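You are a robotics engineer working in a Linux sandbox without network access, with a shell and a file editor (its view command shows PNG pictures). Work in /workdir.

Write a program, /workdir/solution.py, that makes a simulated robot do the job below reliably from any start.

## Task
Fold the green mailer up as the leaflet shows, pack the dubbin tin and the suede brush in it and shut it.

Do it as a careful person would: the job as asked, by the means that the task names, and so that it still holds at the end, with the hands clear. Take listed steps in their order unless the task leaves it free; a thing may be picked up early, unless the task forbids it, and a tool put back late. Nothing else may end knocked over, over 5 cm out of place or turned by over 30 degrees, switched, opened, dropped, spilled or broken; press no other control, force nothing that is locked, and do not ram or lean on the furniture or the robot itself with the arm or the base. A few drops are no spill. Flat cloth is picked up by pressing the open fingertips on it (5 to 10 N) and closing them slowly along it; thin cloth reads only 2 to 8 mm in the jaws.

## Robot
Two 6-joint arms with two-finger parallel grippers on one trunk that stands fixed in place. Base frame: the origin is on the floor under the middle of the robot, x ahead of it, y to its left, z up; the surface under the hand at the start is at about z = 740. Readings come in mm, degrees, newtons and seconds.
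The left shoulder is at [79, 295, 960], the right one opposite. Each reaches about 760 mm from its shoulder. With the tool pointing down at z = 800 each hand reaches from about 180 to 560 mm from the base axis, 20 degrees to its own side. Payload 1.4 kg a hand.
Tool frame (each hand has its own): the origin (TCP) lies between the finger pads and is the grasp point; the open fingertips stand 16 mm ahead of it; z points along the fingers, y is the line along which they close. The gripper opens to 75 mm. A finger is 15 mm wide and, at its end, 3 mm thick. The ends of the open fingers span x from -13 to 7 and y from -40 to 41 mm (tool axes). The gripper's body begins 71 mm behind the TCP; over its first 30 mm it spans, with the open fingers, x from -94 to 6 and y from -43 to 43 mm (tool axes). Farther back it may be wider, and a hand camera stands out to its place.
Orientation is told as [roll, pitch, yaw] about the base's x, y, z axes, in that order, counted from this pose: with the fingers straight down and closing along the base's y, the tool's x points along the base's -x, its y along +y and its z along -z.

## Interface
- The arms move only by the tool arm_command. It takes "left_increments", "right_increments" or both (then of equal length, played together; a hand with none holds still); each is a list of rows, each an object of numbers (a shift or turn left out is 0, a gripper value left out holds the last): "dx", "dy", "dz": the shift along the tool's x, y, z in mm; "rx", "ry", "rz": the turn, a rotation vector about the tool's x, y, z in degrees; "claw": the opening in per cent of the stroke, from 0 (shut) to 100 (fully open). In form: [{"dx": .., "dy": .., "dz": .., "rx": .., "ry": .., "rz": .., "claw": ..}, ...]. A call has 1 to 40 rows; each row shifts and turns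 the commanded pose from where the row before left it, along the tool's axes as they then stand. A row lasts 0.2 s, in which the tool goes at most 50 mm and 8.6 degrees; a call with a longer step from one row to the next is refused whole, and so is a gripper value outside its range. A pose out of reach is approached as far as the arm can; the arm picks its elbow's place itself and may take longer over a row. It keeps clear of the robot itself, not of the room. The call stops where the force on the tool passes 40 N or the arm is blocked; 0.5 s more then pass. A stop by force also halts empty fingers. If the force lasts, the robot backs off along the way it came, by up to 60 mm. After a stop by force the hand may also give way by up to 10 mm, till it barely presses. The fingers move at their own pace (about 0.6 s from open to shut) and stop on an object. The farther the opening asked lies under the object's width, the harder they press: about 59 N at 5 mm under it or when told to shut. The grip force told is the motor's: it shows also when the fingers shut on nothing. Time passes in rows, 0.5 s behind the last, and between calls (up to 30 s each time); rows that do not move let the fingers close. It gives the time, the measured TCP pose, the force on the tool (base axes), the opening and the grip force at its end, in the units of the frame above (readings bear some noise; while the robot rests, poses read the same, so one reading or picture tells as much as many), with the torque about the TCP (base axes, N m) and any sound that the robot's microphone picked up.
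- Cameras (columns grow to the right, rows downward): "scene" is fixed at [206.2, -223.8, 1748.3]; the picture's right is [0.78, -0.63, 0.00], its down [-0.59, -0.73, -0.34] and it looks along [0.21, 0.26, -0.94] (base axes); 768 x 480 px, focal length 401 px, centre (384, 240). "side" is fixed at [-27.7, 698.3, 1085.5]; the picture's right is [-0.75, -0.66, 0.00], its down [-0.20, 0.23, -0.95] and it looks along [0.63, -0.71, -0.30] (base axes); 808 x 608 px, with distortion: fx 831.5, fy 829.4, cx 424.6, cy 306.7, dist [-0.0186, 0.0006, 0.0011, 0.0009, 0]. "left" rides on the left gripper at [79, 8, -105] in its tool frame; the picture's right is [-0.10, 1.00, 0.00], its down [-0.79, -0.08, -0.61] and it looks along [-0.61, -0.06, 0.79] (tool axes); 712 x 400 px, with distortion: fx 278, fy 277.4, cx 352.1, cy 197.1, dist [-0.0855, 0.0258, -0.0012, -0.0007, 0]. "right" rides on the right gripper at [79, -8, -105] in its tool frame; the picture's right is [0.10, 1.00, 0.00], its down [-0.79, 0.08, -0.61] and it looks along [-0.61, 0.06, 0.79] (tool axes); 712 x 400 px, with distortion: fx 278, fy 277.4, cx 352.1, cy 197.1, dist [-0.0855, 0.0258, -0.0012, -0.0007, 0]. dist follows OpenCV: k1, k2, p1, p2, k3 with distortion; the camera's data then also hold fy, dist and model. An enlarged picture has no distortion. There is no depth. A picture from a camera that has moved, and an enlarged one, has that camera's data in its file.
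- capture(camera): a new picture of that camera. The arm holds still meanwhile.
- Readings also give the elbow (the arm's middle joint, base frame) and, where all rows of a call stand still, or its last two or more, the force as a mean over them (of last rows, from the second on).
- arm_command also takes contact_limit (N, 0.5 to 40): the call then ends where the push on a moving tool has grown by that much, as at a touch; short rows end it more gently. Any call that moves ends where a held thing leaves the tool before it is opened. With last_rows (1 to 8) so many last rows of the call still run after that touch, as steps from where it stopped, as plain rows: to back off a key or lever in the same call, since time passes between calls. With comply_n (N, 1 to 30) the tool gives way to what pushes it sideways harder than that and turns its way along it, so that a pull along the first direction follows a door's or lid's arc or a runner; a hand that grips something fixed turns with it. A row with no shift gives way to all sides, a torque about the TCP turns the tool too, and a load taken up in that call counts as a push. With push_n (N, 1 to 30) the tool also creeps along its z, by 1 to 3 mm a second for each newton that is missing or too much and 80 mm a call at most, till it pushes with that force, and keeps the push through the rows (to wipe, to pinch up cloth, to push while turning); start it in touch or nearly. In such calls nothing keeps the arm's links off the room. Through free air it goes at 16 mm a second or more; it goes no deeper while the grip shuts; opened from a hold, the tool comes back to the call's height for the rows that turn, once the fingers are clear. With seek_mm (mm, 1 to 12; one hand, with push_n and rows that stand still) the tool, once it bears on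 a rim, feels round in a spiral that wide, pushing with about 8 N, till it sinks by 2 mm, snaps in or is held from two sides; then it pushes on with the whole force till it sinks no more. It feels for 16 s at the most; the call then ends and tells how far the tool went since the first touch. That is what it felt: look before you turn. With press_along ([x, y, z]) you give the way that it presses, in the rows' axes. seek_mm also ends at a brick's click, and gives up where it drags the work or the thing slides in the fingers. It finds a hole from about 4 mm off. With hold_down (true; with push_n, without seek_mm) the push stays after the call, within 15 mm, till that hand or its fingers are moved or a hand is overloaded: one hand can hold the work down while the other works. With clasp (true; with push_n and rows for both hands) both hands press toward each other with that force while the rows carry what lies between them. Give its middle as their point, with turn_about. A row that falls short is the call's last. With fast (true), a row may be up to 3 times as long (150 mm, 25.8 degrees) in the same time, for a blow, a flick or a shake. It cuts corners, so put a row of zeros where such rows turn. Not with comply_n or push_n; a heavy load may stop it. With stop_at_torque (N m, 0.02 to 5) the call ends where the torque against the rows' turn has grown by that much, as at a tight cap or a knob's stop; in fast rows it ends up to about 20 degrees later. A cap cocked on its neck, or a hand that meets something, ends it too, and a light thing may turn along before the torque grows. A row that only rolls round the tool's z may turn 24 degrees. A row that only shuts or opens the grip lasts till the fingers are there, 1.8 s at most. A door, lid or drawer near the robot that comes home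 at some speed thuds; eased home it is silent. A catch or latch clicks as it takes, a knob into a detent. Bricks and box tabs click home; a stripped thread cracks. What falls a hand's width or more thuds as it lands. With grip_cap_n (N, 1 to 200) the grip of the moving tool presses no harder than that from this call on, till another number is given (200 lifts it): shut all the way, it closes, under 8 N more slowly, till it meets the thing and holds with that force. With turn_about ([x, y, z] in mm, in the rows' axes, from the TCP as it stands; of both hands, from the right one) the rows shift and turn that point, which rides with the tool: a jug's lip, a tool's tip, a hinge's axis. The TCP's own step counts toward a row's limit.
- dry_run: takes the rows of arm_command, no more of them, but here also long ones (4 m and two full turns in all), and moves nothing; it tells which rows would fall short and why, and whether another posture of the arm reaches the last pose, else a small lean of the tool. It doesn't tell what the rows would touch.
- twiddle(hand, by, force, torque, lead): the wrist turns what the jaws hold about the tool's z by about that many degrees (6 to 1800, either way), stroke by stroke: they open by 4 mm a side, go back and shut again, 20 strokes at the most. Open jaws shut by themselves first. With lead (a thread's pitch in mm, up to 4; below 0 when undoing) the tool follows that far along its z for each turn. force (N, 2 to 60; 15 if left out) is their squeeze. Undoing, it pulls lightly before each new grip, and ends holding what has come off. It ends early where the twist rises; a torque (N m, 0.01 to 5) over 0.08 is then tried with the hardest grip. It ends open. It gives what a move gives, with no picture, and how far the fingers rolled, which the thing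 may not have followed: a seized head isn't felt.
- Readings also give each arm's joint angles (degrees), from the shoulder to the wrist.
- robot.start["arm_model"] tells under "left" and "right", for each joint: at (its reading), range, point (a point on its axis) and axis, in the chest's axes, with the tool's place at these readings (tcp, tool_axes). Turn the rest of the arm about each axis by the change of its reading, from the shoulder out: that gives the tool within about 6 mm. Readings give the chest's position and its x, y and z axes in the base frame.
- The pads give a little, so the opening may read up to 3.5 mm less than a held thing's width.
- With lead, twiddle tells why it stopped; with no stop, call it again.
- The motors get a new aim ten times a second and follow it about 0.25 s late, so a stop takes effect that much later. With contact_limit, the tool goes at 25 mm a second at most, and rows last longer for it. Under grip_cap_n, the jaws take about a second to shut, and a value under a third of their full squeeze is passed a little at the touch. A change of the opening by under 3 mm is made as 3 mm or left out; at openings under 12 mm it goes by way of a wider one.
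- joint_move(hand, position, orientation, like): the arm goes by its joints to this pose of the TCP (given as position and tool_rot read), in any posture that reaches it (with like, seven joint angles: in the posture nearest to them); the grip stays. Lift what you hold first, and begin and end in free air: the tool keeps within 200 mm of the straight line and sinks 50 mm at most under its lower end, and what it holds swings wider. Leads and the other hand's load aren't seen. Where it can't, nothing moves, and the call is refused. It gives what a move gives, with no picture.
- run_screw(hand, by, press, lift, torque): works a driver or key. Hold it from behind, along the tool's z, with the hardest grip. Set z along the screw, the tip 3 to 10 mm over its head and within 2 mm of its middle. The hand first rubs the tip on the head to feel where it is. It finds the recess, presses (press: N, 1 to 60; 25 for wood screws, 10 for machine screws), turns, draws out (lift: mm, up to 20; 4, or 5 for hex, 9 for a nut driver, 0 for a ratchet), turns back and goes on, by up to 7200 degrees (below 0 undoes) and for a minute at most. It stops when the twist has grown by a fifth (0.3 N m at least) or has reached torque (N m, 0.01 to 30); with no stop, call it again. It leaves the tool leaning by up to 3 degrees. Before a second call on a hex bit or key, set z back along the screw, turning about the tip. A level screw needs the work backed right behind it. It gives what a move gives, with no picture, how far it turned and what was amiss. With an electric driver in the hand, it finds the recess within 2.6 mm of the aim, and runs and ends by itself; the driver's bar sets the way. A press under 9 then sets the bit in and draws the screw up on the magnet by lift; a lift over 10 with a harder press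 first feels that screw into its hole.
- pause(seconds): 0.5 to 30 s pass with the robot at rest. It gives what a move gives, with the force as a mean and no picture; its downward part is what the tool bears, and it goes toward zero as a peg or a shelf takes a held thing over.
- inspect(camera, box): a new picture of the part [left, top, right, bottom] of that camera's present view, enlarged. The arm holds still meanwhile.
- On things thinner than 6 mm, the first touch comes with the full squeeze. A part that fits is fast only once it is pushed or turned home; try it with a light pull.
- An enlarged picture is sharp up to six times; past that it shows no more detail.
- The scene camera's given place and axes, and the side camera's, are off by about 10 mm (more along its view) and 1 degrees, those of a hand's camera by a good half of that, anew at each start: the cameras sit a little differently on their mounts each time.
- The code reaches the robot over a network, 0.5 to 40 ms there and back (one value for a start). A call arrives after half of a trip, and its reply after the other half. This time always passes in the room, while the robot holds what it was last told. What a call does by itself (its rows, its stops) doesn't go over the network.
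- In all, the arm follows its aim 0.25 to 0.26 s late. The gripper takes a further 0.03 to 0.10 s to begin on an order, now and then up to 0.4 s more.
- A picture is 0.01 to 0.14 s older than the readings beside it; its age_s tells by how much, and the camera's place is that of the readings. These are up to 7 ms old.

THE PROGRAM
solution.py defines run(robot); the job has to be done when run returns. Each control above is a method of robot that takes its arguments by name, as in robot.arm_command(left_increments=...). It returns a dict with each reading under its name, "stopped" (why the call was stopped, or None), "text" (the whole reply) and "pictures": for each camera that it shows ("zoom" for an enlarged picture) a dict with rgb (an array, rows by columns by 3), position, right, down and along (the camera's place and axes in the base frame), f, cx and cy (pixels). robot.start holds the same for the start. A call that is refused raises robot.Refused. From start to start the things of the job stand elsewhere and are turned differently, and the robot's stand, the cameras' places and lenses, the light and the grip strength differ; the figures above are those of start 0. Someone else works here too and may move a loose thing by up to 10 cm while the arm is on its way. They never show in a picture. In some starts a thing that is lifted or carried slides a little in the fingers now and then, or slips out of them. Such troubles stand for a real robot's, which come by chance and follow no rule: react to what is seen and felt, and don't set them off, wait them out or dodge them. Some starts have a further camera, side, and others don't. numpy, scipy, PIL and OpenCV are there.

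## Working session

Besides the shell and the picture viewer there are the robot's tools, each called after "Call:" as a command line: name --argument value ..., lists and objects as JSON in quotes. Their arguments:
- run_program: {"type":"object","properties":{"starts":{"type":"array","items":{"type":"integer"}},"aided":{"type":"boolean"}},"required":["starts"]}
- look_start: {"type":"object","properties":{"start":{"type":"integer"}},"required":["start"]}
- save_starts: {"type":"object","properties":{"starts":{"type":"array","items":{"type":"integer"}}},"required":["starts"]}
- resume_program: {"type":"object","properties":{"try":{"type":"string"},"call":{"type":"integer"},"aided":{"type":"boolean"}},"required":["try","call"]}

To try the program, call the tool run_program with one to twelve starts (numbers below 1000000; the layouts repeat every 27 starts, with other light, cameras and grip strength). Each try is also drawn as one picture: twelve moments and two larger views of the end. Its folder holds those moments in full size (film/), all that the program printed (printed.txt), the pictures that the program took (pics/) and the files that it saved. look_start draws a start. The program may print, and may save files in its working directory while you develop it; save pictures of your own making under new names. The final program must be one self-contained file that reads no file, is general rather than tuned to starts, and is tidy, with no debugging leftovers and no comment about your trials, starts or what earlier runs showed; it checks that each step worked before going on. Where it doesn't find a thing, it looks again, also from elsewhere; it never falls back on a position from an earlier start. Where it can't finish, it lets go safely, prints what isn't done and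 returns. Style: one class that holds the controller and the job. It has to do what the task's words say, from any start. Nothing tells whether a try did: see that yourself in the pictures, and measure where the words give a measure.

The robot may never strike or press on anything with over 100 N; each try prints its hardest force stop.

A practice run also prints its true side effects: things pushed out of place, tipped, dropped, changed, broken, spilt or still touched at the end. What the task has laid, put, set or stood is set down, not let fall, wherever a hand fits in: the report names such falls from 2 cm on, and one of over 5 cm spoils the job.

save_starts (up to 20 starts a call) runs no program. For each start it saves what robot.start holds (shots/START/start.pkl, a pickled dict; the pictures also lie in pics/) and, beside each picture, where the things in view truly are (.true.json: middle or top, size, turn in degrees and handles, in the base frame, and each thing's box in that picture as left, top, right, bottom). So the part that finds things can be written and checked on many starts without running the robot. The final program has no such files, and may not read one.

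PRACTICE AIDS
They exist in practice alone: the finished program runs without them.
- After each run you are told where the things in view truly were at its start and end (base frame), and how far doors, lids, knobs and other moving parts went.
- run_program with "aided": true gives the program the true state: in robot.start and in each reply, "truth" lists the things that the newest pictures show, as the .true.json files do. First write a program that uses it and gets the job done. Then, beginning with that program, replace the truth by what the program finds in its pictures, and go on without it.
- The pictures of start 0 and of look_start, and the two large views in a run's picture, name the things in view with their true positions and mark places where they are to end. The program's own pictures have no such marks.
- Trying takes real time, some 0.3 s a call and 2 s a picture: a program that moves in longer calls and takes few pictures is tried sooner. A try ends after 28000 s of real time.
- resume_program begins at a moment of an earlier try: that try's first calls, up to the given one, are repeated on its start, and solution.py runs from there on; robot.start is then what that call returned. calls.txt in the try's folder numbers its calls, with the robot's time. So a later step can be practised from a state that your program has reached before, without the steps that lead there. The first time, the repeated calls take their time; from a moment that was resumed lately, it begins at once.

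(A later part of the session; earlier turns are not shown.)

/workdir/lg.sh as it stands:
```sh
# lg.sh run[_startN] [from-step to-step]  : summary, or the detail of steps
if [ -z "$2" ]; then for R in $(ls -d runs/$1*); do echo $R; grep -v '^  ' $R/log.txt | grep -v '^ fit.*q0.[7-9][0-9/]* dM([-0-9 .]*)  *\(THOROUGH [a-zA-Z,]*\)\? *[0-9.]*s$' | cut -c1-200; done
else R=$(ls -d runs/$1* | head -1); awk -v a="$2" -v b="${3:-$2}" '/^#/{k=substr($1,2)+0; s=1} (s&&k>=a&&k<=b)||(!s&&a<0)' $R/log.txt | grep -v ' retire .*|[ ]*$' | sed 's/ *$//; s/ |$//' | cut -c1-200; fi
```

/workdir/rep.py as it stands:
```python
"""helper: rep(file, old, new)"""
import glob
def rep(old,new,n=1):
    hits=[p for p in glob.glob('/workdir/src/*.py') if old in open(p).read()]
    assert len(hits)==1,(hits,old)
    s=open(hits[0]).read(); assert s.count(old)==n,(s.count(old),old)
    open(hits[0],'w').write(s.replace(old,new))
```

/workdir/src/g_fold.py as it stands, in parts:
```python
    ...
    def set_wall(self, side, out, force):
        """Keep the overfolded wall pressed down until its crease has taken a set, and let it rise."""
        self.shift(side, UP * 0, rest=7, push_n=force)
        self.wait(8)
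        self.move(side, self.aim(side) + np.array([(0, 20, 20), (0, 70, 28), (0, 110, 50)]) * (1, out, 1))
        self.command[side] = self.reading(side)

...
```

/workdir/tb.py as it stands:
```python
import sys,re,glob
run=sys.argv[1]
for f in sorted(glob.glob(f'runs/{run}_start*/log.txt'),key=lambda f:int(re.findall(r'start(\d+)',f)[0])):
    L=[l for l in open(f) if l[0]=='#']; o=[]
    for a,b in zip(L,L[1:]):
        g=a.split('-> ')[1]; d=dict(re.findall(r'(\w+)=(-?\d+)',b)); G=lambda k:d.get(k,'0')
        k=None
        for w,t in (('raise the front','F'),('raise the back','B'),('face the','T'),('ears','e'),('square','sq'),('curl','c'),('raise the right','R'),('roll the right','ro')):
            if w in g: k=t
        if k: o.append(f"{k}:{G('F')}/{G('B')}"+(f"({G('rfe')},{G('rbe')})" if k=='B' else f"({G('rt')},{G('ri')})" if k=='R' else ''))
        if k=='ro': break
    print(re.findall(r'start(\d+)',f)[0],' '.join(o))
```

```bash
cd /workdir && python3 tb.py 102 | cut -c1-170; for s in 114 125 41; do echo == $s; grep -h "^#\|^!!" runs/102_start$s/log.txt | grep -A4 "ears" | cut -c1-150 | head -9; done
```

```text
41 F:94/30 B:80/85(-38,-10) T:84/86 e:93/83 e:79/74 e:93/75 T:92/86 e:82/86 c:82/85 R:82/84(44,24) sq:93/86 ro:92/85
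51 F:93/33 B:79/86(-34,-12) T:82/88 e:82/75 e:87/75 T:87/88 e:87/87 e:87/77 e:87/77 e:87/77 e:87/77 e:87/77
67 F:91/27 B:73/85(-20,-12) T:80/87 e:77/74 e:80/76 c:80/76 sq:91/86 R:91/84(54,6) ro:91/88
112 F:91/28 B:77/84(-27,-12) T:78/86 e:78/72 e:78/74 c:78/74 sq:92/74 sq:92/84 c:92/83 R:92/82(47,15) ro:91/84
113 F:93/28 B:80/85(-35,-11) T:83/87 e:93/83 T:93/87 e:82/75 e:84/76 T:85/87 e:83/77 e:83/77 e:83/77 e:83/77 e:83/77 e:83/77
114 F:92/32 B:79/86(-32,-12) T:82/87 e:78/78 e:92/78 T:92/88 e:81/87 c:81/87 sq:93/86 R:92/82(42,21) ro:92/88
125 F:92/28 B:75/85(-23,-11) T:81/87 e:79/75 e:92/76 e:81/76 c:81/76 sq:92/80 sq:92/85 R:92/82(43,24) ro:91/83
126 F:94/27 B:80/84(-36,-12) T:82/86 e:94/81 T:94/81 T:94/81 T:94/81 T:94/81 T:94/81 T:94/81
128 F:94/38 B:80/85(-36,-10) T:83/86 e:92/83 e:81/83 e:85/81 T:86/86 e:86/76 c:86/76 e:86/76 sq:86/86 e:86/85 R:85/66(49,15) e:85/66 sq:85/79 e:85/79 ro:88/60
133 F:94/26 B:84/58(-38,0) B:80/86(-36,-11) T:82/88 e:80/82 e:77/84 T:77/87 e:77/78 c:77/78 sq:93/86 R:92/78(36,18) sq:92/85 R:92/83(44,18) ro:92/83
134 F:93/28 B:79/85(-34,-11) T:82/87 e:79/76 e:93/76 T:92/87 e:82/78 c:82/77 c:82/77 sq:93/86 R:92/82(41,18) sq:92/86 R:92/84(47,18) ro:91/88
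135 F:93/26 B:79/81(-33,0) B:79/88(-32,-27) T:81/90 e:84/85 T:84/92 e:83/81 c:83/81 c:83/81 sq:93/89 e:93/80 sq:93/89 R:92/88(43,19) ro:92/88
== 114
#12 t515.3 [F=82 B=87 lid=-9 tk=-4 lfe=-31 lbe=-12 rfe=-26 rbe=-12 M=455,-17,-89] -> fold the right ears in
#13 t579.5 [F=78 B=78 lid=-10 tk=-4 lfe=-31 lbe=-12 rfe=95 rbe=78 M=457,-13,-88] -> fold the left ears in
#14 t644.5 [F=92 B=78 lid=-11 tk=-5 lfe=23 lbe=-12 rfe=95 rbe=78 M=470,-30,-94] -> turn the box to face the robot
#15 t671.6 [F=92 B=88 lid=-4 tk=-4 lfe=23 lbe=-12 rfe=95 rbe=78 M=434,-9,-91] -> fold the left ears in
#16 t724.3 [F=81 B=87 lid=-4 tk=-4 lfe=93 lbe=-12 rfe=95 rbe=78 M=434,-9,-91] -> curl the right flap
#17 t772.5 [F=81 B=87 lid=-4 tk=-4 lfe=93 lbe=-12 rfe=95 rbe=78 rt=7 ri=12 M=431,-7,-91] -> square the walls for the right side
#18 t816.0 [F=93 B=86 lid=-4 tk=-4 lfe=93 lbe=-12 rfe=95 rbe=78 rt=7 ri=12 M=430,-6,-91] -> raise the right wall
#19 t881.3 [F=92 B=82 lid=-5 tk=-5 lfe=93 lbe=-12 rfe=95 rbe=80 ro=50 rt=42 ri=21 M=426,-3,-91] -> roll the right wall in
== 125
#13 t492.5 [F=81 B=87 lid=-4 tk=-2 lfe=-32 lbe=-11 rfe=-25 rbe=-11 M=464,30,-88] -> fold the right ears in
#14 t555.1 [F=79 B=75 lid=-5 tk=-2 lfe=-32 lbe=-11 rfe=89 rbe=79 M=464,31,-88] -> fold the left ears in
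#15 t617.7 [F=92 B=76 lid=-6 tk=-3 lfe=44 lbe=6 rfe=89 rbe=79 M=471,15,-88] -> fold the left ears in
#16 t668.2 [F=81 B=76 lid=-6 tk=-3 lfe=92 lbe=6 rfe=89 rbe=79 M=469,14,-88] -> curl the right flap
#17 t717.2 [F=81 B=76 lid=-6 tk=-3 lfe=92 lbe=6 rfe=89 rbe=79 rt=7 ri=11 M=465,16,-88] -> square the walls for the right side
#18 t776.3 [F=92 B=80 lid=-6 tk=-3 lfe=92 lbe=6 rfe=89 rbe=79 rt=7 ri=11 M=465,17,-88] -> square the walls for the right side
#19 t823.7 [F=92 B=85 lid=-6 tk=-3 lfe=92 lbe=6 rfe=89 rbe=79 rt=7 ri=11 rw=2 M=463,17,-88] -> raise the right wall
== 41
#9 t418.7 [F=84 B=86 lid=-7 tk=-2 lfe=-30 lbe=-10 rfe=-36 rbe=-10 M=460,-48,-91] -> fold the right ears in
#10 t484.4 [F=93 B=83 lid=-8 tk=-2 lfe=-30 lbe=-10 rfe=2 rbe=-10 M=476,-38,-82] -> fold the right ears in
#11 t551.7 [F=79 B=74 lid=-8 tk=-2 lfe=-30 lbe=-10 rfe=94 rbe=84 M=474,-37,-82] -> fold the left ears in
#12 t623.0 [F=93 B=75 lid=-9 tk=-2 lfe=41 lbe=3 rfe=94 rbe=84 M=486,-53,-85] -> turn the box to face the robot
#13 t651.2 [F=92 B=86 lid=-3 tk=-2 lfe=41 lbe=3 rfe=94 rbe=84 M=447,-48,-90] -> fold the left ears in
#14 t700.3 [F=82 B=86 lid=-3 tk=-2 lfe=92 lbe=3 rfe=94 rbe=84 M=445,-48,-90] -> curl the right flap
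#15 t750.4 [F=82 B=85 lid=-3 tk=-2 lfe=92 lbe=3 rfe=94 rbe=84 rt=8 ri=23 M=441,-45,-90] -> raise the right wall
#16 t806.6 [F=82 B=84 lid=-4 tk=-2 lfe=92 lbe=3 rfe=93 rbe=84 ro=49 rt=44 ri=24 M=438,-43,-90] -> square the walls for the right side
#17 t872.7 [F=93 B=86 lid=-4 tk=-2 lfe=92 lbe=3 rfe=93 rbe=84 ro=49 rt=44 ri=24 M=438,-42,-90] -> roll the right wall in
```

```bash
cd /workdir && python3 - <<'E'
from rep import rep
rep("self.set_wall(-side, -1, 20)","self.set_wall(-side, -1, 13)")
rep("self.set_wall(side, 1, 26)","self.set_wall(side, 1, 24)")
E
cat refit.py; sh lg.sh 102_start114 13 15 | grep -v "clear_hands\|hold_base\|steer\|grip_lid" | cut -c1-190
```

```text
"""load(run,n) -> (packer, view, pkl)"""
import pickle,glob,sys,numpy as np,cv2
src=''.join(open(f).read() for f in sorted(glob.glob('/workdir/src/?_*.py'))); S=type(sys)('S'); exec(compile(src,'S','exec'),S.__dict__)
np.set_printoptions(precision=1,suppress=True,linewidth=200)
class Rb: start=pickle.load(open('/workdir/shots/0/start.pkl','rb'))
def load(run,n):
    D=pickle.load(open(glob.glob(f'/workdir/runs/{run}*/f{n}.pkl')[0],'rb')); m=S.MailerPacker(Rb); m.reply=D['reply']; m.mount=D['mount']; m.gain=D.get('gain',m.gain); m.state,m.spread=[a.copy() for a in D['before']]
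    raw=dict(D['raw']); raw['rgb']=cv2.imdecode(raw['png'],1); return m,m.prepare(raw,D['side']),D
#13 t579.5 [F=78 B=78 lid=-10 tk=-4 lfe=-31 lbe=-12 rfe=95 rbe=78 M=457,-13,-88] -> fold the left ears in
  fit36 right q0.91/162 dM(2 -2 -0.6) [-0.   0.8 -0.8  0.6 -1.4 -1. ]   0.1s
  [599] l fly (173 -49 89) e(-3 -1 1) F(1 0 1) o0 H21
  fit37 left q0.92/148 dM(1 -3 -0.5) [ 0.  -0.2  0.1 -0.8 -0.1 -1.6]   0.1s
  [602] l fly (118 -95 19) e(0 3 -2) F(0 -1 1) o0 H20
  [606] l  (66 -41 6) e(-12 5 15) F(13 -2 2) o0 H20 | F=93 lfe=31 M=470,-30,-93
  wait 6 | M=470,-31,-93
  [614] l  (135 -11 21) e(0 -4 4) F(0 0 -1) o0 H21 | lfe=29 M=472,-31,-94
  [617] l fly (112 94 19) e(4 2 -2) F(0 -3 1) o0 H22 | M=472,-30,-94
  [618] l fly (112 94 19) e(4 2 -2) F(0 -2 2) o0 H21
  [619] l fly (118 96 17) e(-2 0 0) F(0 0 0) o0 H21
  [622] l  (56 35 22) e(-1 0 -1) F(0 -2 2) o0 H22 | F=92
  wait 6
  [630] l  (137 16 28) e(-2 -6 2) F(0 1 -2) o0 H22 | lfe=23
  [632] l  (183 7 68) e(-3 -7 2) F(0 1 -1) o0 H22 | lid=-11
  [634] r free_base.lift (-60 0 109) e(1 -1 3) F(1 0 0) o0 H2 | tk=-5 M=470,-30,-94
  [636] r free_base (-193 -37 162) e(3 -3 -2) F(0 2 0) o0 H3
 fit38 scene q0.91/315 dM(1 -3 -0.4)  OFF lbe:85/-12  2.9s
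 fit39 scene q0.91/315 dM(1 -3 -0.4)  OFF lbe:85/-12 THOROUGH lbe,B 1.2s
#14 t644.5 [F=92 B=78 lid=-11 tk=-5 lfe=23 lbe=-12 rfe=95 rbe=78 M=470,-30,-94] -> turn the box to face the robot
  fit40 right q0.79/100 dM(3 -3 -0.5) [-0.1  0.4 -0.2  0.3 -1.2 -0.7] OFF lbe:85/-12  0.3s
  [666] r  (-7 8 132) e(-1 1 2) F(-2 2 0) o2 | lid=6 M=442,-9,-91,t1
  [666] r drop_lid.jaws (14 37 132) e(-1 1 2) F(-1 3 -1) o44 | B=92 lid=-3 tk=-4 M=434,-9,-91
  [668] r drop_lid (43 29 204) e(1 -1 2) F(0 0 -2) o44 | B=88 lid=-4
 fit41 scene q0.90/317 dM(2 -2 -0.1)  OFF lbe:84/-12  1.0s
 fit42 scene q0.89/318 dM(2 -2 -0.1)  OFF lbe:84/-12 THOROUGH lbe,B 1.0s
  find tin scene c1.65 [622. 170.   0.] true [618.0, 175.0, 750.0] 137.0 0
  find brush scene c1.66 [ 302. -306.   61.] true [300.0, -307.0, 752.0] -121.0 0
#15 t671.6 [F=92 B=88 lid=-4 tk=-4 lfe=23 lbe=-12 rfe=95 rbe=78 M=434,-9,-91] -> fold the left ears in
  fit43 right q0.95/117 dM(1 -1 -0.3) [ 0.   0.2 -0.1  0.4 -1.6 -0.7] OFF lbe:84/-12  0.1s
  [696] l fly (172 -47 90) e(-2 -3 0) F(1 -1 0) o0 H20
  fit44 left q0.74/171 dM(2 -2 0.0) [ 0.1 -0.1  0.1 -0.8 -0.2 -1.4] OFF lbe:84/-12  0.4s
  [699] l fly (117 -94 17) e(1 2 0) F(0 0 2) o0 H22
  [702] l  (55 -36 21) e(-1 0 0) F(0 1 0) o0 H21 | F=81 lfe=159
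  wait 6 | lfe=158
  [710] l  (135 -12 22) e(0 -3 3) F(0 0 -1) o0 H21 | lfe=93
  [712] l  (183 5 65) e(-3 -5 5) F(0 0 -1) o0 H21 | M=435,-9,-91
  [714] r free_base.lift (-47 -7 111) e(-1 -1 2) F(0 0 -1) o0 H2 | M=434,-9,-91
  [716] r free_base (-189 -34 165) e(-1 -6 -5) F(0 3 -1) o0 H2
 fit45 scene q0.88/324 dM(1 -3 -0.2)  OFF lbe:84/-12  2.5s
 fit46 scene q0.88/324 dM(1 -3 -0.2)  OFF lbe:84/-12 THOROUGH lbe,B 1.0s
  find tin scene c1.65 [621. 170.   0.] true [618.0, 175.0, 750.0] 137.0 0
  find brush scene c1.66 [ 301. -306.   59.] true [300.0, -307.0, 752.0] -121.0 0
```

```bash
cd /workdir && wc -l src/*.py && cat src/g_fold.py
```

```text
   171 src/a_head.py
   291 src/b_arms.py
    74 src/c_model.py
   317 src/d_vision.py
    88 src/dev.py
   201 src/e_survey.py
   283 src/f_place.py
   388 src/g_fold.py
   127 src/h_job.py
  1940 total

    # ------------------------------------------------------------ the front and back walls

    def lift_tuck(self, side):
        """Hold the front wall down and raise the tuck flap's edge by friction, till the lid's crease takes a set."""
        self.use_frame(self.state, side)
        self.fly(-side, [(0, -110, 160), (0, -72, 70)], lean(-90, 12, 0), 0)
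        self.glance(-side)
        rotation = lean(90, 8, 0)
        self.use_finger(side, rotation, 75, (0, 1, 0))
        self.fly(side, [(0, 256, 160), (0, 256, 60)], rotation, 75)
        self.glance(side)
        z = self.touch(side, 0, 257)
        self.pin(-side, 0, -72, 24)
        self.disturb("lid")
        self.move(side, [(0, 256, z - 1), (0, 218, z - 1.5)], [rotation, lean(90, 12, 0)], step=5)
        bends = ((4, 4, 1), (8, 9, 2), (12, 15, 4), (14, 21, 5), (14, 27, 5), (14, 32, 5))
        self.move(side, [tuck_edge(0, *bend) + (0, -30, z + 1.5) for bend in bends], step=14)
        self.wait(5)
        self.move(side, [tuck_edge(0, 8, 32, 3) + (0, -5, 0), tuck_edge(0, 3, 28, 2) + (0, 25, 0), (0, 300, 80)])
        self.expect({"lid": 20})
        self.lift(-side, UP * 70)

    def break_creases(self, side):
        """Take the tuck flap and bend the blank at the front wall's crease, then at the back wall's."""
        def bend(front, back, lid, tuck):
            rotation = turn([front + back + lid + tuck - 90, 0, 0]) @ turn([0, skew, 0]) @ lean(0, 0, 0)
            return tuck_edge(front, back, lid, tuck, 24) + (20, 0, 0), rotation

        def follow(*bends):
            self.move(side, *zip(*(bend(*angles) for angles in bends)), step=15)
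            self.check_grip(side, 1, 7)

        self.use_frame(self.state, side)
        front, back, lid = map(self.angle, ("front", "back", "lid"))
        skew = np.clip((self.in_room((20 * side, 290, 0))[0] - 270) / 4, 0, 25)
        y, tilt = (-72, 12) if front < 6 else (0, 28)
        self.fly(-side, [(0, -110, 160), (0, y, 70)], lean(-90, tilt, 0), 0)
        self.glance(-side)
        self.pin(-side, 0, y, 24)
        spot, rotation = bend(0, back, lid, 0)[0] + UP * 5, bend(0, back, lid, max(0, 30 - lid - back))[1]
        self.point[side] = -TIP
        self.fly(side, [spot + (0, 70, 130), spot - rotation[:, 2] * 70], rotation, 50)
        self.glance(side)
        self.disturb("front", "back", "lid")
        self.move(side, spot, rotation, step=15)
        self.grip(side, 20, 1, 7)
        if front < 6:
            follow(*((angle, 5, 30, -0.3 * angle) for angle in (15, 30, 45, 55)))
            self.wait(3)
            self.expect({"front": 20})
            follow((35, 0, 30, -7), (22, 0, 30, -4))
            self.lift(-side, (0, -15, 60))
            follow((10, 0, 30, -2), (-2, 0, 30, 0))
            self.fly(-side, (0, 0, 60), lean(-90, 28, 0))
            self.pin(-side, 0, 0, 22)
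        follow(*((0, angle, 32 - 0.1 * angle, -0.3 * angle) for angle in (15, 30, 50, 65, 78)))
        self.wait(4)
        follow((0, 45, 20, 0))
        self.jaws(side, 50)
        self.shift(side, -60 * self.attitude(side)[:, 2])
        self.expect({"back": 30, "lid": 28})
        self.lift(-side, (0, -30, 80))

    def sweep_wall(self, side, out, x, start, floor):
        """Get under the front (out -1) or the back wall, and roll it well past upright."""
        def path(*arc):
            return ([hinge + radius * upright(angle) * (1, out, 1) for angle, radius, _ in arc],
                    [lean(90 * out, tilt, 0) for *_, tilt in arc])

        hinge = np.array([x, 53.5 * out, floor + CARD / 2])
        self.move(side, *path(*start), step=10)
        rising = [(angle, 37 + 2 * out, 56 - angle / 6) for angle in (30, 42, 55, 70, 85)]
        self.steer(side, *path(*rising, (100, 35 + out, 40), (115, 36 + out, 37), (128, 38, 31), (140, 39, 26)),
                   tolerance=5, tries=3, give=30)
        self.move(side, (self.tip(side) * 2 + self.aim(side)) / 3, step=5, rest=4, push_n=12)

    def set_wall(self, side, out, force):
        """Keep the overfolded wall pressed down until its crease has taken a set, and let it rise."""
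        self.shift(side, UP * 0, rest=7, push_n=force)
        self.wait(8)
        self.move(side, self.aim(side) + np.array([(0, 20, 20), (0, 70, 28), (0, 110, 50)]) * (1, out, 1))
        self.command[side] = self.reading(side)

    def raise_front(self, side):
        """The hand on the lid's side holds the base while the other folds the front wall."""
        self.use_frame(self.state, side)
        self.fly(-side, [(25, -130, 160), (25, -120, 70)], lean(-90, 50, 0), 0)
        self.glance(-side)
        floor = self.touch(-side, 25, -117)
        self.fly(side, [(0, 90, 230), (0, 20, 120), (0, 20, 80)], lean(90, 25, 0), 0)
        self.glance(side)
        self.pin(side, 0, 20, 16)
        self.disturb("front", "front ear", side=1)
        self.disturb("back", "lid", "front ear", side=-1)
        self.sweep_wall(-side, -1, 25, ((0, 55, 50), (0, 42, 50), (15, 39, 50)), floor)
        self.set_wall(-side, -1, 13)
        self.expect({"front": 85})
        self.lift(side, (0, 10, 120))

    def raise_back(self, side):
        """The hand on the front wall's side holds the base while the other gets under the lid and folds the back."""
        self.use_frame(self.state, side)
        self.fly(-side, [(0, -60, 170), (0, -18, 80)], lean(-90, 20, 0), 0)
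        self.glance(-side)
        self.pin(-side, 0, -8, 10)
        self.move(-side, self.aim(-side), lean(-90, 33, 0))
        self.hold_down(-side, 16)
        self.fly(side, [(0, 250, 190), (0, 230, 110), (0, 180, 45)], lean(90, 55, 0), 0)
        self.disturb("front", "back", "lid", "back ear", side=1)
        self.disturb("back ear", side=-1)
        self.sweep_wall(side, 1, 0, ((12, 70, 55), (18, 42, 55)), 0)
        self.set_wall(side, 1, 24)
        self.move(side, (0, 200, 70), lean(90, 45, 0))
        self.expect({"front": 75, "back": 86, "lid": 0})
        self.lift(-side, (0, -25, 70))

    # ------------------------------------------------------------ the ears and the side walls

    def hold_base(self, side, force=20):
        """With the other hand, hold the base down in the half that is away from this hand's work."""
        self.use_frame(self.state, -side)
        self.fly(-side, [(160, -40, 190), (60, -10, 110)], lean(-24, 30, 0), 0)
        self.glance(-side)
        self.move(-side, (42, -5, 60))
        self.pin(-side, 36, -4, force)
        self.use_frame(self.state, side)

    def free_base(self, side):
        self.lift(-side, (-10, 0, 100))
        self.move(-side, (-190, -40, 160))

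    def fold_ears(self, side):
        """Sweep those of this side's ears that stand out round into the box, past square."""
        self.hold_base(side)
        self.disturb("front ear", "back ear", "front", "back", "lid", side=side)
        self.fly(side, [(190, -60, 170), (170, -50, 90)], lean(-15, 40, -105), 0)
        self.glance(side)
        if self.angle("front ear", side) < 78:
            self.fly(side, [(150, -92, 60), (118, -92, 17)], lean(-15, 58, -105))
            self.move(side, [(116, -48, 16), (104, -30, 17), (84, -27, 20), (54, -36, 21)], step=10)
            self.wait(6)
            self.move(side, [(90, -25, 19), (135, -15, 25)], step=20)
            self.expect({"front ear": 90}, side)
        if self.angle("back ear", side) < 78:
            self.fly(side, [(165, 0, 25), (170, 100, 20), (116, 96, 17)], lean(-32, 58, -122))
            self.move(side, [(114, 52, 16), (104, 32, 17), (84, 28, 20), (55, 35, 21)], step=10)
            self.wait(6)
            self.move(side, [(90, 25, 19), (135, 10, 30)], step=20)
            self.expect({"back ear": 90}, side)
        self.move(side, (180, 0, 70))
        self.free_base(side)

    def curl_flap(self, side):
        """Raise the side flap's edge by friction, and bend it till it stays off the bench."""
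        def path(*points):
            return [(x, -14, floor + z) for x, z in points]

        self.hold_base(side)
        rotation = wall_hand(8)
        self.use_finger(side, rotation, 75, (1, 0, 0))
        self.fly(side, [(205, -14, 170), (205, -14, 50)], rotation, 75)
        self.glance(side)
        floor = self.touch(side, 199, -14)
        self.disturb("outer", "top", "inner", side=side)
        self.move(side, path((198, -1), (175, -1)), [rotation, wall_hand(12)], step=5)
        self.move(side, path((174, 12), (169, 25), (160, 36), (146, 44)), step=6)
        self.wait(5)
        self.move(side, path((180, 45), (205, 50), (215, 90)))
        self.expect({"outer": 1, "top": 12, "inner": 12}, side)
        self.free_base(side)

    def raise_side(self, side):
        """Get under the flap, stand the outer wall up, and fold the flap over by pushing just above the wall."""
        def on_flap(angle):
            return (88.2, -10, 50.6) + (20 * heading(angle) + 4 * heading(angle - 90))[[0, 2, 1]]

        self.hold_base(side)
        self.fly(side, [(215, -10, 150), (210, -10, 60)], wall_hand(50), 0)
        self.glance(side)
        floor = self.touch(side, 204, -10)
        self.disturb("outer", "top", "inner", "front ear", "back ear", "front", "back", side=side)
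        arc = ((178, 0, 50), (173, 6, 50), (163, 14, 50), (150, 24, 50), (135, 36, 50), (118, 49, 45), (102, 60, 38),
               (90, 68, 30))
        self.move(side, [(x, -10, floor + z) for x, z, _ in arc], [wall_hand(tilt) for *_, tilt in arc], step=8)
        self.steer(side, [on_flap(angle) for angle in (110, 130, 150, 170, 190, 205)], wall_hand(28), beside=-side)
        self.wait(6)
        self.move(side, [(66, -10, 62), (90, -10, 85), (130, -10, 100)], step=8)
        self.move(side, (190, -20, 140))
        self.expect({"outer": 50, "top": 68, "inner": 14}, side)
        self.free_base(side)

    def square_walls(self, side):
        """Push the front and back walls upright, so that their ears clear the side walls' tops."""
        self.hold_base(side)
        self.disturb("front", "back", "lid")
        self.fly(side, [(190, -60, 170), (170, -70, 110)], lean(-15, 40, -105), 0)
        self.glance(side)
        if self.angle("back") < 85:
            self.fly(side, [(200, 0, 110), (190, 95, 60), (130, 95, 30), (71, 85, 28)], lean(0, 63, -90))
            self.move(side, (71, 53, 28), step=6, rest=5)
            self.move(side, (71, 76, 28), step=1)
            self.move(side, [(130, 95, 30), (190, 95, 60), (200, 0, 110), (150, -95, 90)], step=38)
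        if self.angle("front") < 85:
            self.fly(side, [(80, -90, 50), (55, -85, 30)], lean(-60, 45, -120))
            self.move(side, (55, -52, 30), step=6, rest=5)
            self.move(side, (55, -76, 30), step=2)
            self.move(side, [(80, -90, 100), (180, -20, 130)])
        self.free_base(side)

    def roll_wall(self, side):
        """Stand the outer wall up and bring the inner one down in the open fingers, then seat its tabs."""
        def press(*poses):
            for x, z, outward, opening in poses:
                self.use_finger(side, wall_hand(outward), opening, (1, 0, 0))
                self.move(side, (x, -7, z), wall_hand(outward), opening, step=8)

        self.hold_base(side, 14)
        self.clicks[side] = 0
        self.fly(side, [(190, -20, 170), (150, -15, 120)], wall_hand(10), 48)
        self.glance(side)
        self.disturb("outer", "top", "inner", "front", "back", "lid", side=side)
        if self.wall_down(side):
            self.fly(side, (85, -7, 85), wall_hand(0), 34)
        else:
            self.use_finger(side, wall_hand(38), 48, (1, 0, 0))
            z = 38 if self.flap(side) < 100 and self.angle("outer", side) > 45 else 28
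            self.fly(side, [(195, -7, 90), (195, -7, 60), (185, -7, z)], wall_hand(38))
            press((118, z, 38, 48), (87, 38, 38, 48))
            press((94, 31, 22, 44), (96, 26, 9, 40), (96, 16, 2, 36))
        press((95, 9, 0, 34))
        self.point[side], self.holding[side] = np.zeros(3), 26
        for _ in range(3):
            if not self.move(side, (85, -7, 12), opening=0, rest=6, grip_cap_n=45, contact_limit=40):
                break
            self.hold_down(-side, 14)
        self.seat_tabs(side)
        self.move(side, [(85, -7, 90), (190, -20, 140)])
        self.expect(dict(zip(("outer", "top", "inner"), (90, 80, 99) if self.clicks[side] else (52, 50, 64))), side)
        self.free_base(side)

    def seat_tabs(self, side):
        """Draw the inner wall down in a light pinch until its tabs click into their slots."""
        x = self.tip(side)[0]
        for pinch in (8, 13, 18, 24):
            if self.clicks[side] > 1:
                break
            self.jaws(side, 16)
            self.move(side, (x, -7, 26), step=5)
            self.grip(side, pinch)
            if self.clicks[side] < 2:
                self.shift(side, -UP * 15, step=2, contact_limit=24)
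        self.jaws(side, 22)
        self.move(side, (x, -7, 70), step=10)

    def flap(self, side):
        """How far the inner wall is folded against the outer one."""
        return self.angle("top", side) + self.angle("inner", side)

    def wall_down(self, side):
        return self.angle("outer", side) > 78 and self.flap(side) > 160

    def check_wall(self, side):
        """A side wall is done once it is seen to stand and both its tabs have clicked, or it stays down for good."""
        clicked = self.clicks[side] > 1 and self.angle("outer", side) > 72
        if clicked or self.wall_down(side) and self.tries[self.goal] > 2:
            self.lock({"front ear": 90, "back ear": 90, "outer": 90, "top": 80, "inner": 99}, side)
            if crease("outer", -side) in self.locked:
                self.lock({"front": 89.5, "back": 90.3})

    # ------------------------------------------------------------ the lid

    def fold_wing(self, side):
        """While the other hand holds the lid, sweep a wing round and pinch it flat onto the lid."""
        def beside_lid(x, y):
            return np.array([x, lid + y, 112])

        self.use_frame(self.state, side)
        self.fly(side, [(200, -40, 190), (190, -30, 130)], lean(-20, 30, -20), 44)
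        self.glance(side)
        self.grip_lid(-side)
        self.bear_down(-side, 5)
        lid, rotation = 53.5 + 0.71 * (self.tip(-side)[1] - 53.5), lean(-5, 68, -5)
        self.disturb("wing", side=side)
        self.use_finger(side, rotation, 44, (0, 1, 0))
        self.fly(side, [beside_lid(190, 18) + UP * 18, beside_lid(140, 18)], rotation)
        x = 104 + (0, 5, -4)[(self.tries[self.goal] - 1) % 3]
        self.steer(side, beside_lid(x, 16), tries=3)
        self.steer(side, [beside_lid(x - 1, -10), beside_lid(x - 10, -22), beside_lid(78, -27)], beside=-side)
        if np.linalg.norm(self.aim(side) - self.tip(side)) > 24:
            self.move(side, [self.tip(side), beside_lid(140, 10), (200, 0, 130)])
            raise RuntimeError("the wing does not give")
        self.wait(2)
        self.move(side, beside_lid(125, -20))
        self.point[side] = np.zeros(3)
        self.move(side, beside_lid(125, 2))
        self.steer(side, [beside_lid(116, 2), beside_lid(66, 2)], beside=-side)
        self.shift(side, (-8, 0, 0), opening=26, step=3)
        self.grip(side, 12)
        self.wait(6)
        self.jaws(side, 40)
        self.move(side, [beside_lid(130, 0), (200, 0, 130)], step=20)
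        self.drop_lid(-side)
        self.expect({"wing": 100}, side)

    def back_box(self):
        """Set the left hand's fingertips behind the box, which would slide away from the right hand."""
        self.use_frame(self.state)
        self.fly(-1, [(-40, 190, 170), (-20, 150, 90)], lean(95, 45, 185), 0)
        self.glance(-1)
        self.fly(-1, [(0, 120, 55), (0, 85, 36)], lean(95, 60, 185))
        self.move(-1, (0, 56, 36), step=8)

    def bend_tuck(self):
        """Take the tuck flap and turn it forward about its crease."""
        self.back_box()
        ajar, tuck = self.ajar(), self.angle("tuck")
        tilt = max(10, 90 - ajar + tuck)
        self.fly(1, [(0, -140, 230), on_tuck(ajar, tuck, 62)], tuck_hand(tilt), 50)
        self.glance(1)
        self.disturb("lid", "tuck")
        self.move(1, on_tuck(ajar, tuck, 13), tuck_hand(tilt), step=10)
        self.steer(1, on_tuck(ajar, tuck, 13), tolerance=2, tries=3)
        self.grip(1, 40, 1.5, 8)
        for bend in (30, 55, 80, 94):
            if bend > tuck:
                lid = ajar + (92 - ajar) * bend / 94
                self.move(1, on_tuck(lid, bend, 13), tuck_hand(90 - lid + bend), step=10)
        self.wait(6)
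        self.move(1, on_tuck(88, 62, 13), tuck_hand(64))
        self.jaws(1, 30)
        self.shift(1, -55 * self.attitude(1)[:, 2])
        self.expect({"tuck": 54})
        self.unsure.remove("tuck")
        self.shift(-1, (0, 100, 40))

    def close_lid(self):
        """Cradle the tuck flap in the open fingers, and lead it down inside the front wall."""
        def rotation(ajar, tuck):
            return tuck_hand(np.clip(tuck - ajar + 25, 14, 48))

        def lead(along, *path):
            self.steer(1, [on_tuck(*bends, along, 2) for bends in path], [rotation(*bends) for bends in path], -1)

        def change_finger(toward, opening):
            self.use_finger(1, tuck_hand(30), self.opening(1), (0, toward, 0))
            spot = self.aim(1)
            self.use_finger(1, tuck_hand(30), opening, (0, toward, 0))
            self.move(1, spot, opening=opening)

        self.back_box()
        ajar, tuck = self.ajar(), np.clip(self.angle("tuck"), 42, 65)
        self.use_finger(1, tuck_hand(30), 42, (0, -1, 0))
        self.fly(1, [(0, -140, 230), on_tuck(ajar, tuck, 60, 40)], rotation(ajar, tuck), 42)
        self.glance(1)
        self.fly(1, on_tuck(ajar, tuck, 23, 25), rotation(ajar, tuck))
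        self.steer(1, on_tuck(ajar, tuck, 23, 12), tolerance=2, tries=3)
        self.expect({"lid": 88, "tuck": 90})
        lead(23, *((lid, max(bend, tuck + 3)) for lid, bend in ((82, 0), (70, 0), (57, 0), (50, 72)) if lid < ajar),
             (45, 88))
        lead(27, (41, 104))
        change_finger(-1, 32)
        lead(27, (36, 117), (28, 123), (20, 120), (15, 114))
        self.steer(1, [(0, -46, 51), (0, -51, 53), (0, -57, 56)], [tuck_hand(tilt) for tilt in (36, 25, 14)], -1)
        change_finger(1, 56)
        self.move(1, (0, -26, 46), step=4, contact_limit=8)
        self.wait(4)
        self.move(1, self.tip(1) + (0, -10, 70), step=10)
        self.shift(-1, (0, 100, 40))

    def press_lid(self):
        """Press the lid home near its front edge, and feel how far down it has gone."""
        self.use_frame(self.state)
        self.fly(1, [(0, -90, 170), (0, -70, 130)], tuck_hand(12), 0)
        self.glance(1)
        self.fly(1, (0, -36, 112))
        self.gap = np.inf
        for limit in (8, 12, 16, 20, 24):
            if not self.move(1, (0, -36, 34), step=5, contact_limit=limit) or self.tip(1)[2] < 39:
                raise RuntimeError("the fingertip does not meet the lid")
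            self.shift(1, -UP * 3, step=2)
            self.wait(6)
            self.gap = max(0, self.tip(1)[2] - on_tuck(0)[2] - CARD / 2)
            if self.gap < 5:
                break
            self.move(1, self.tip(1) + UP * 8)
        self.move(1, (0, -38, 130), step=10)
        self.expect({"lid": 180 - self.angle("back") - np.degrees(self.gap / 90), "tuck": 90})
```

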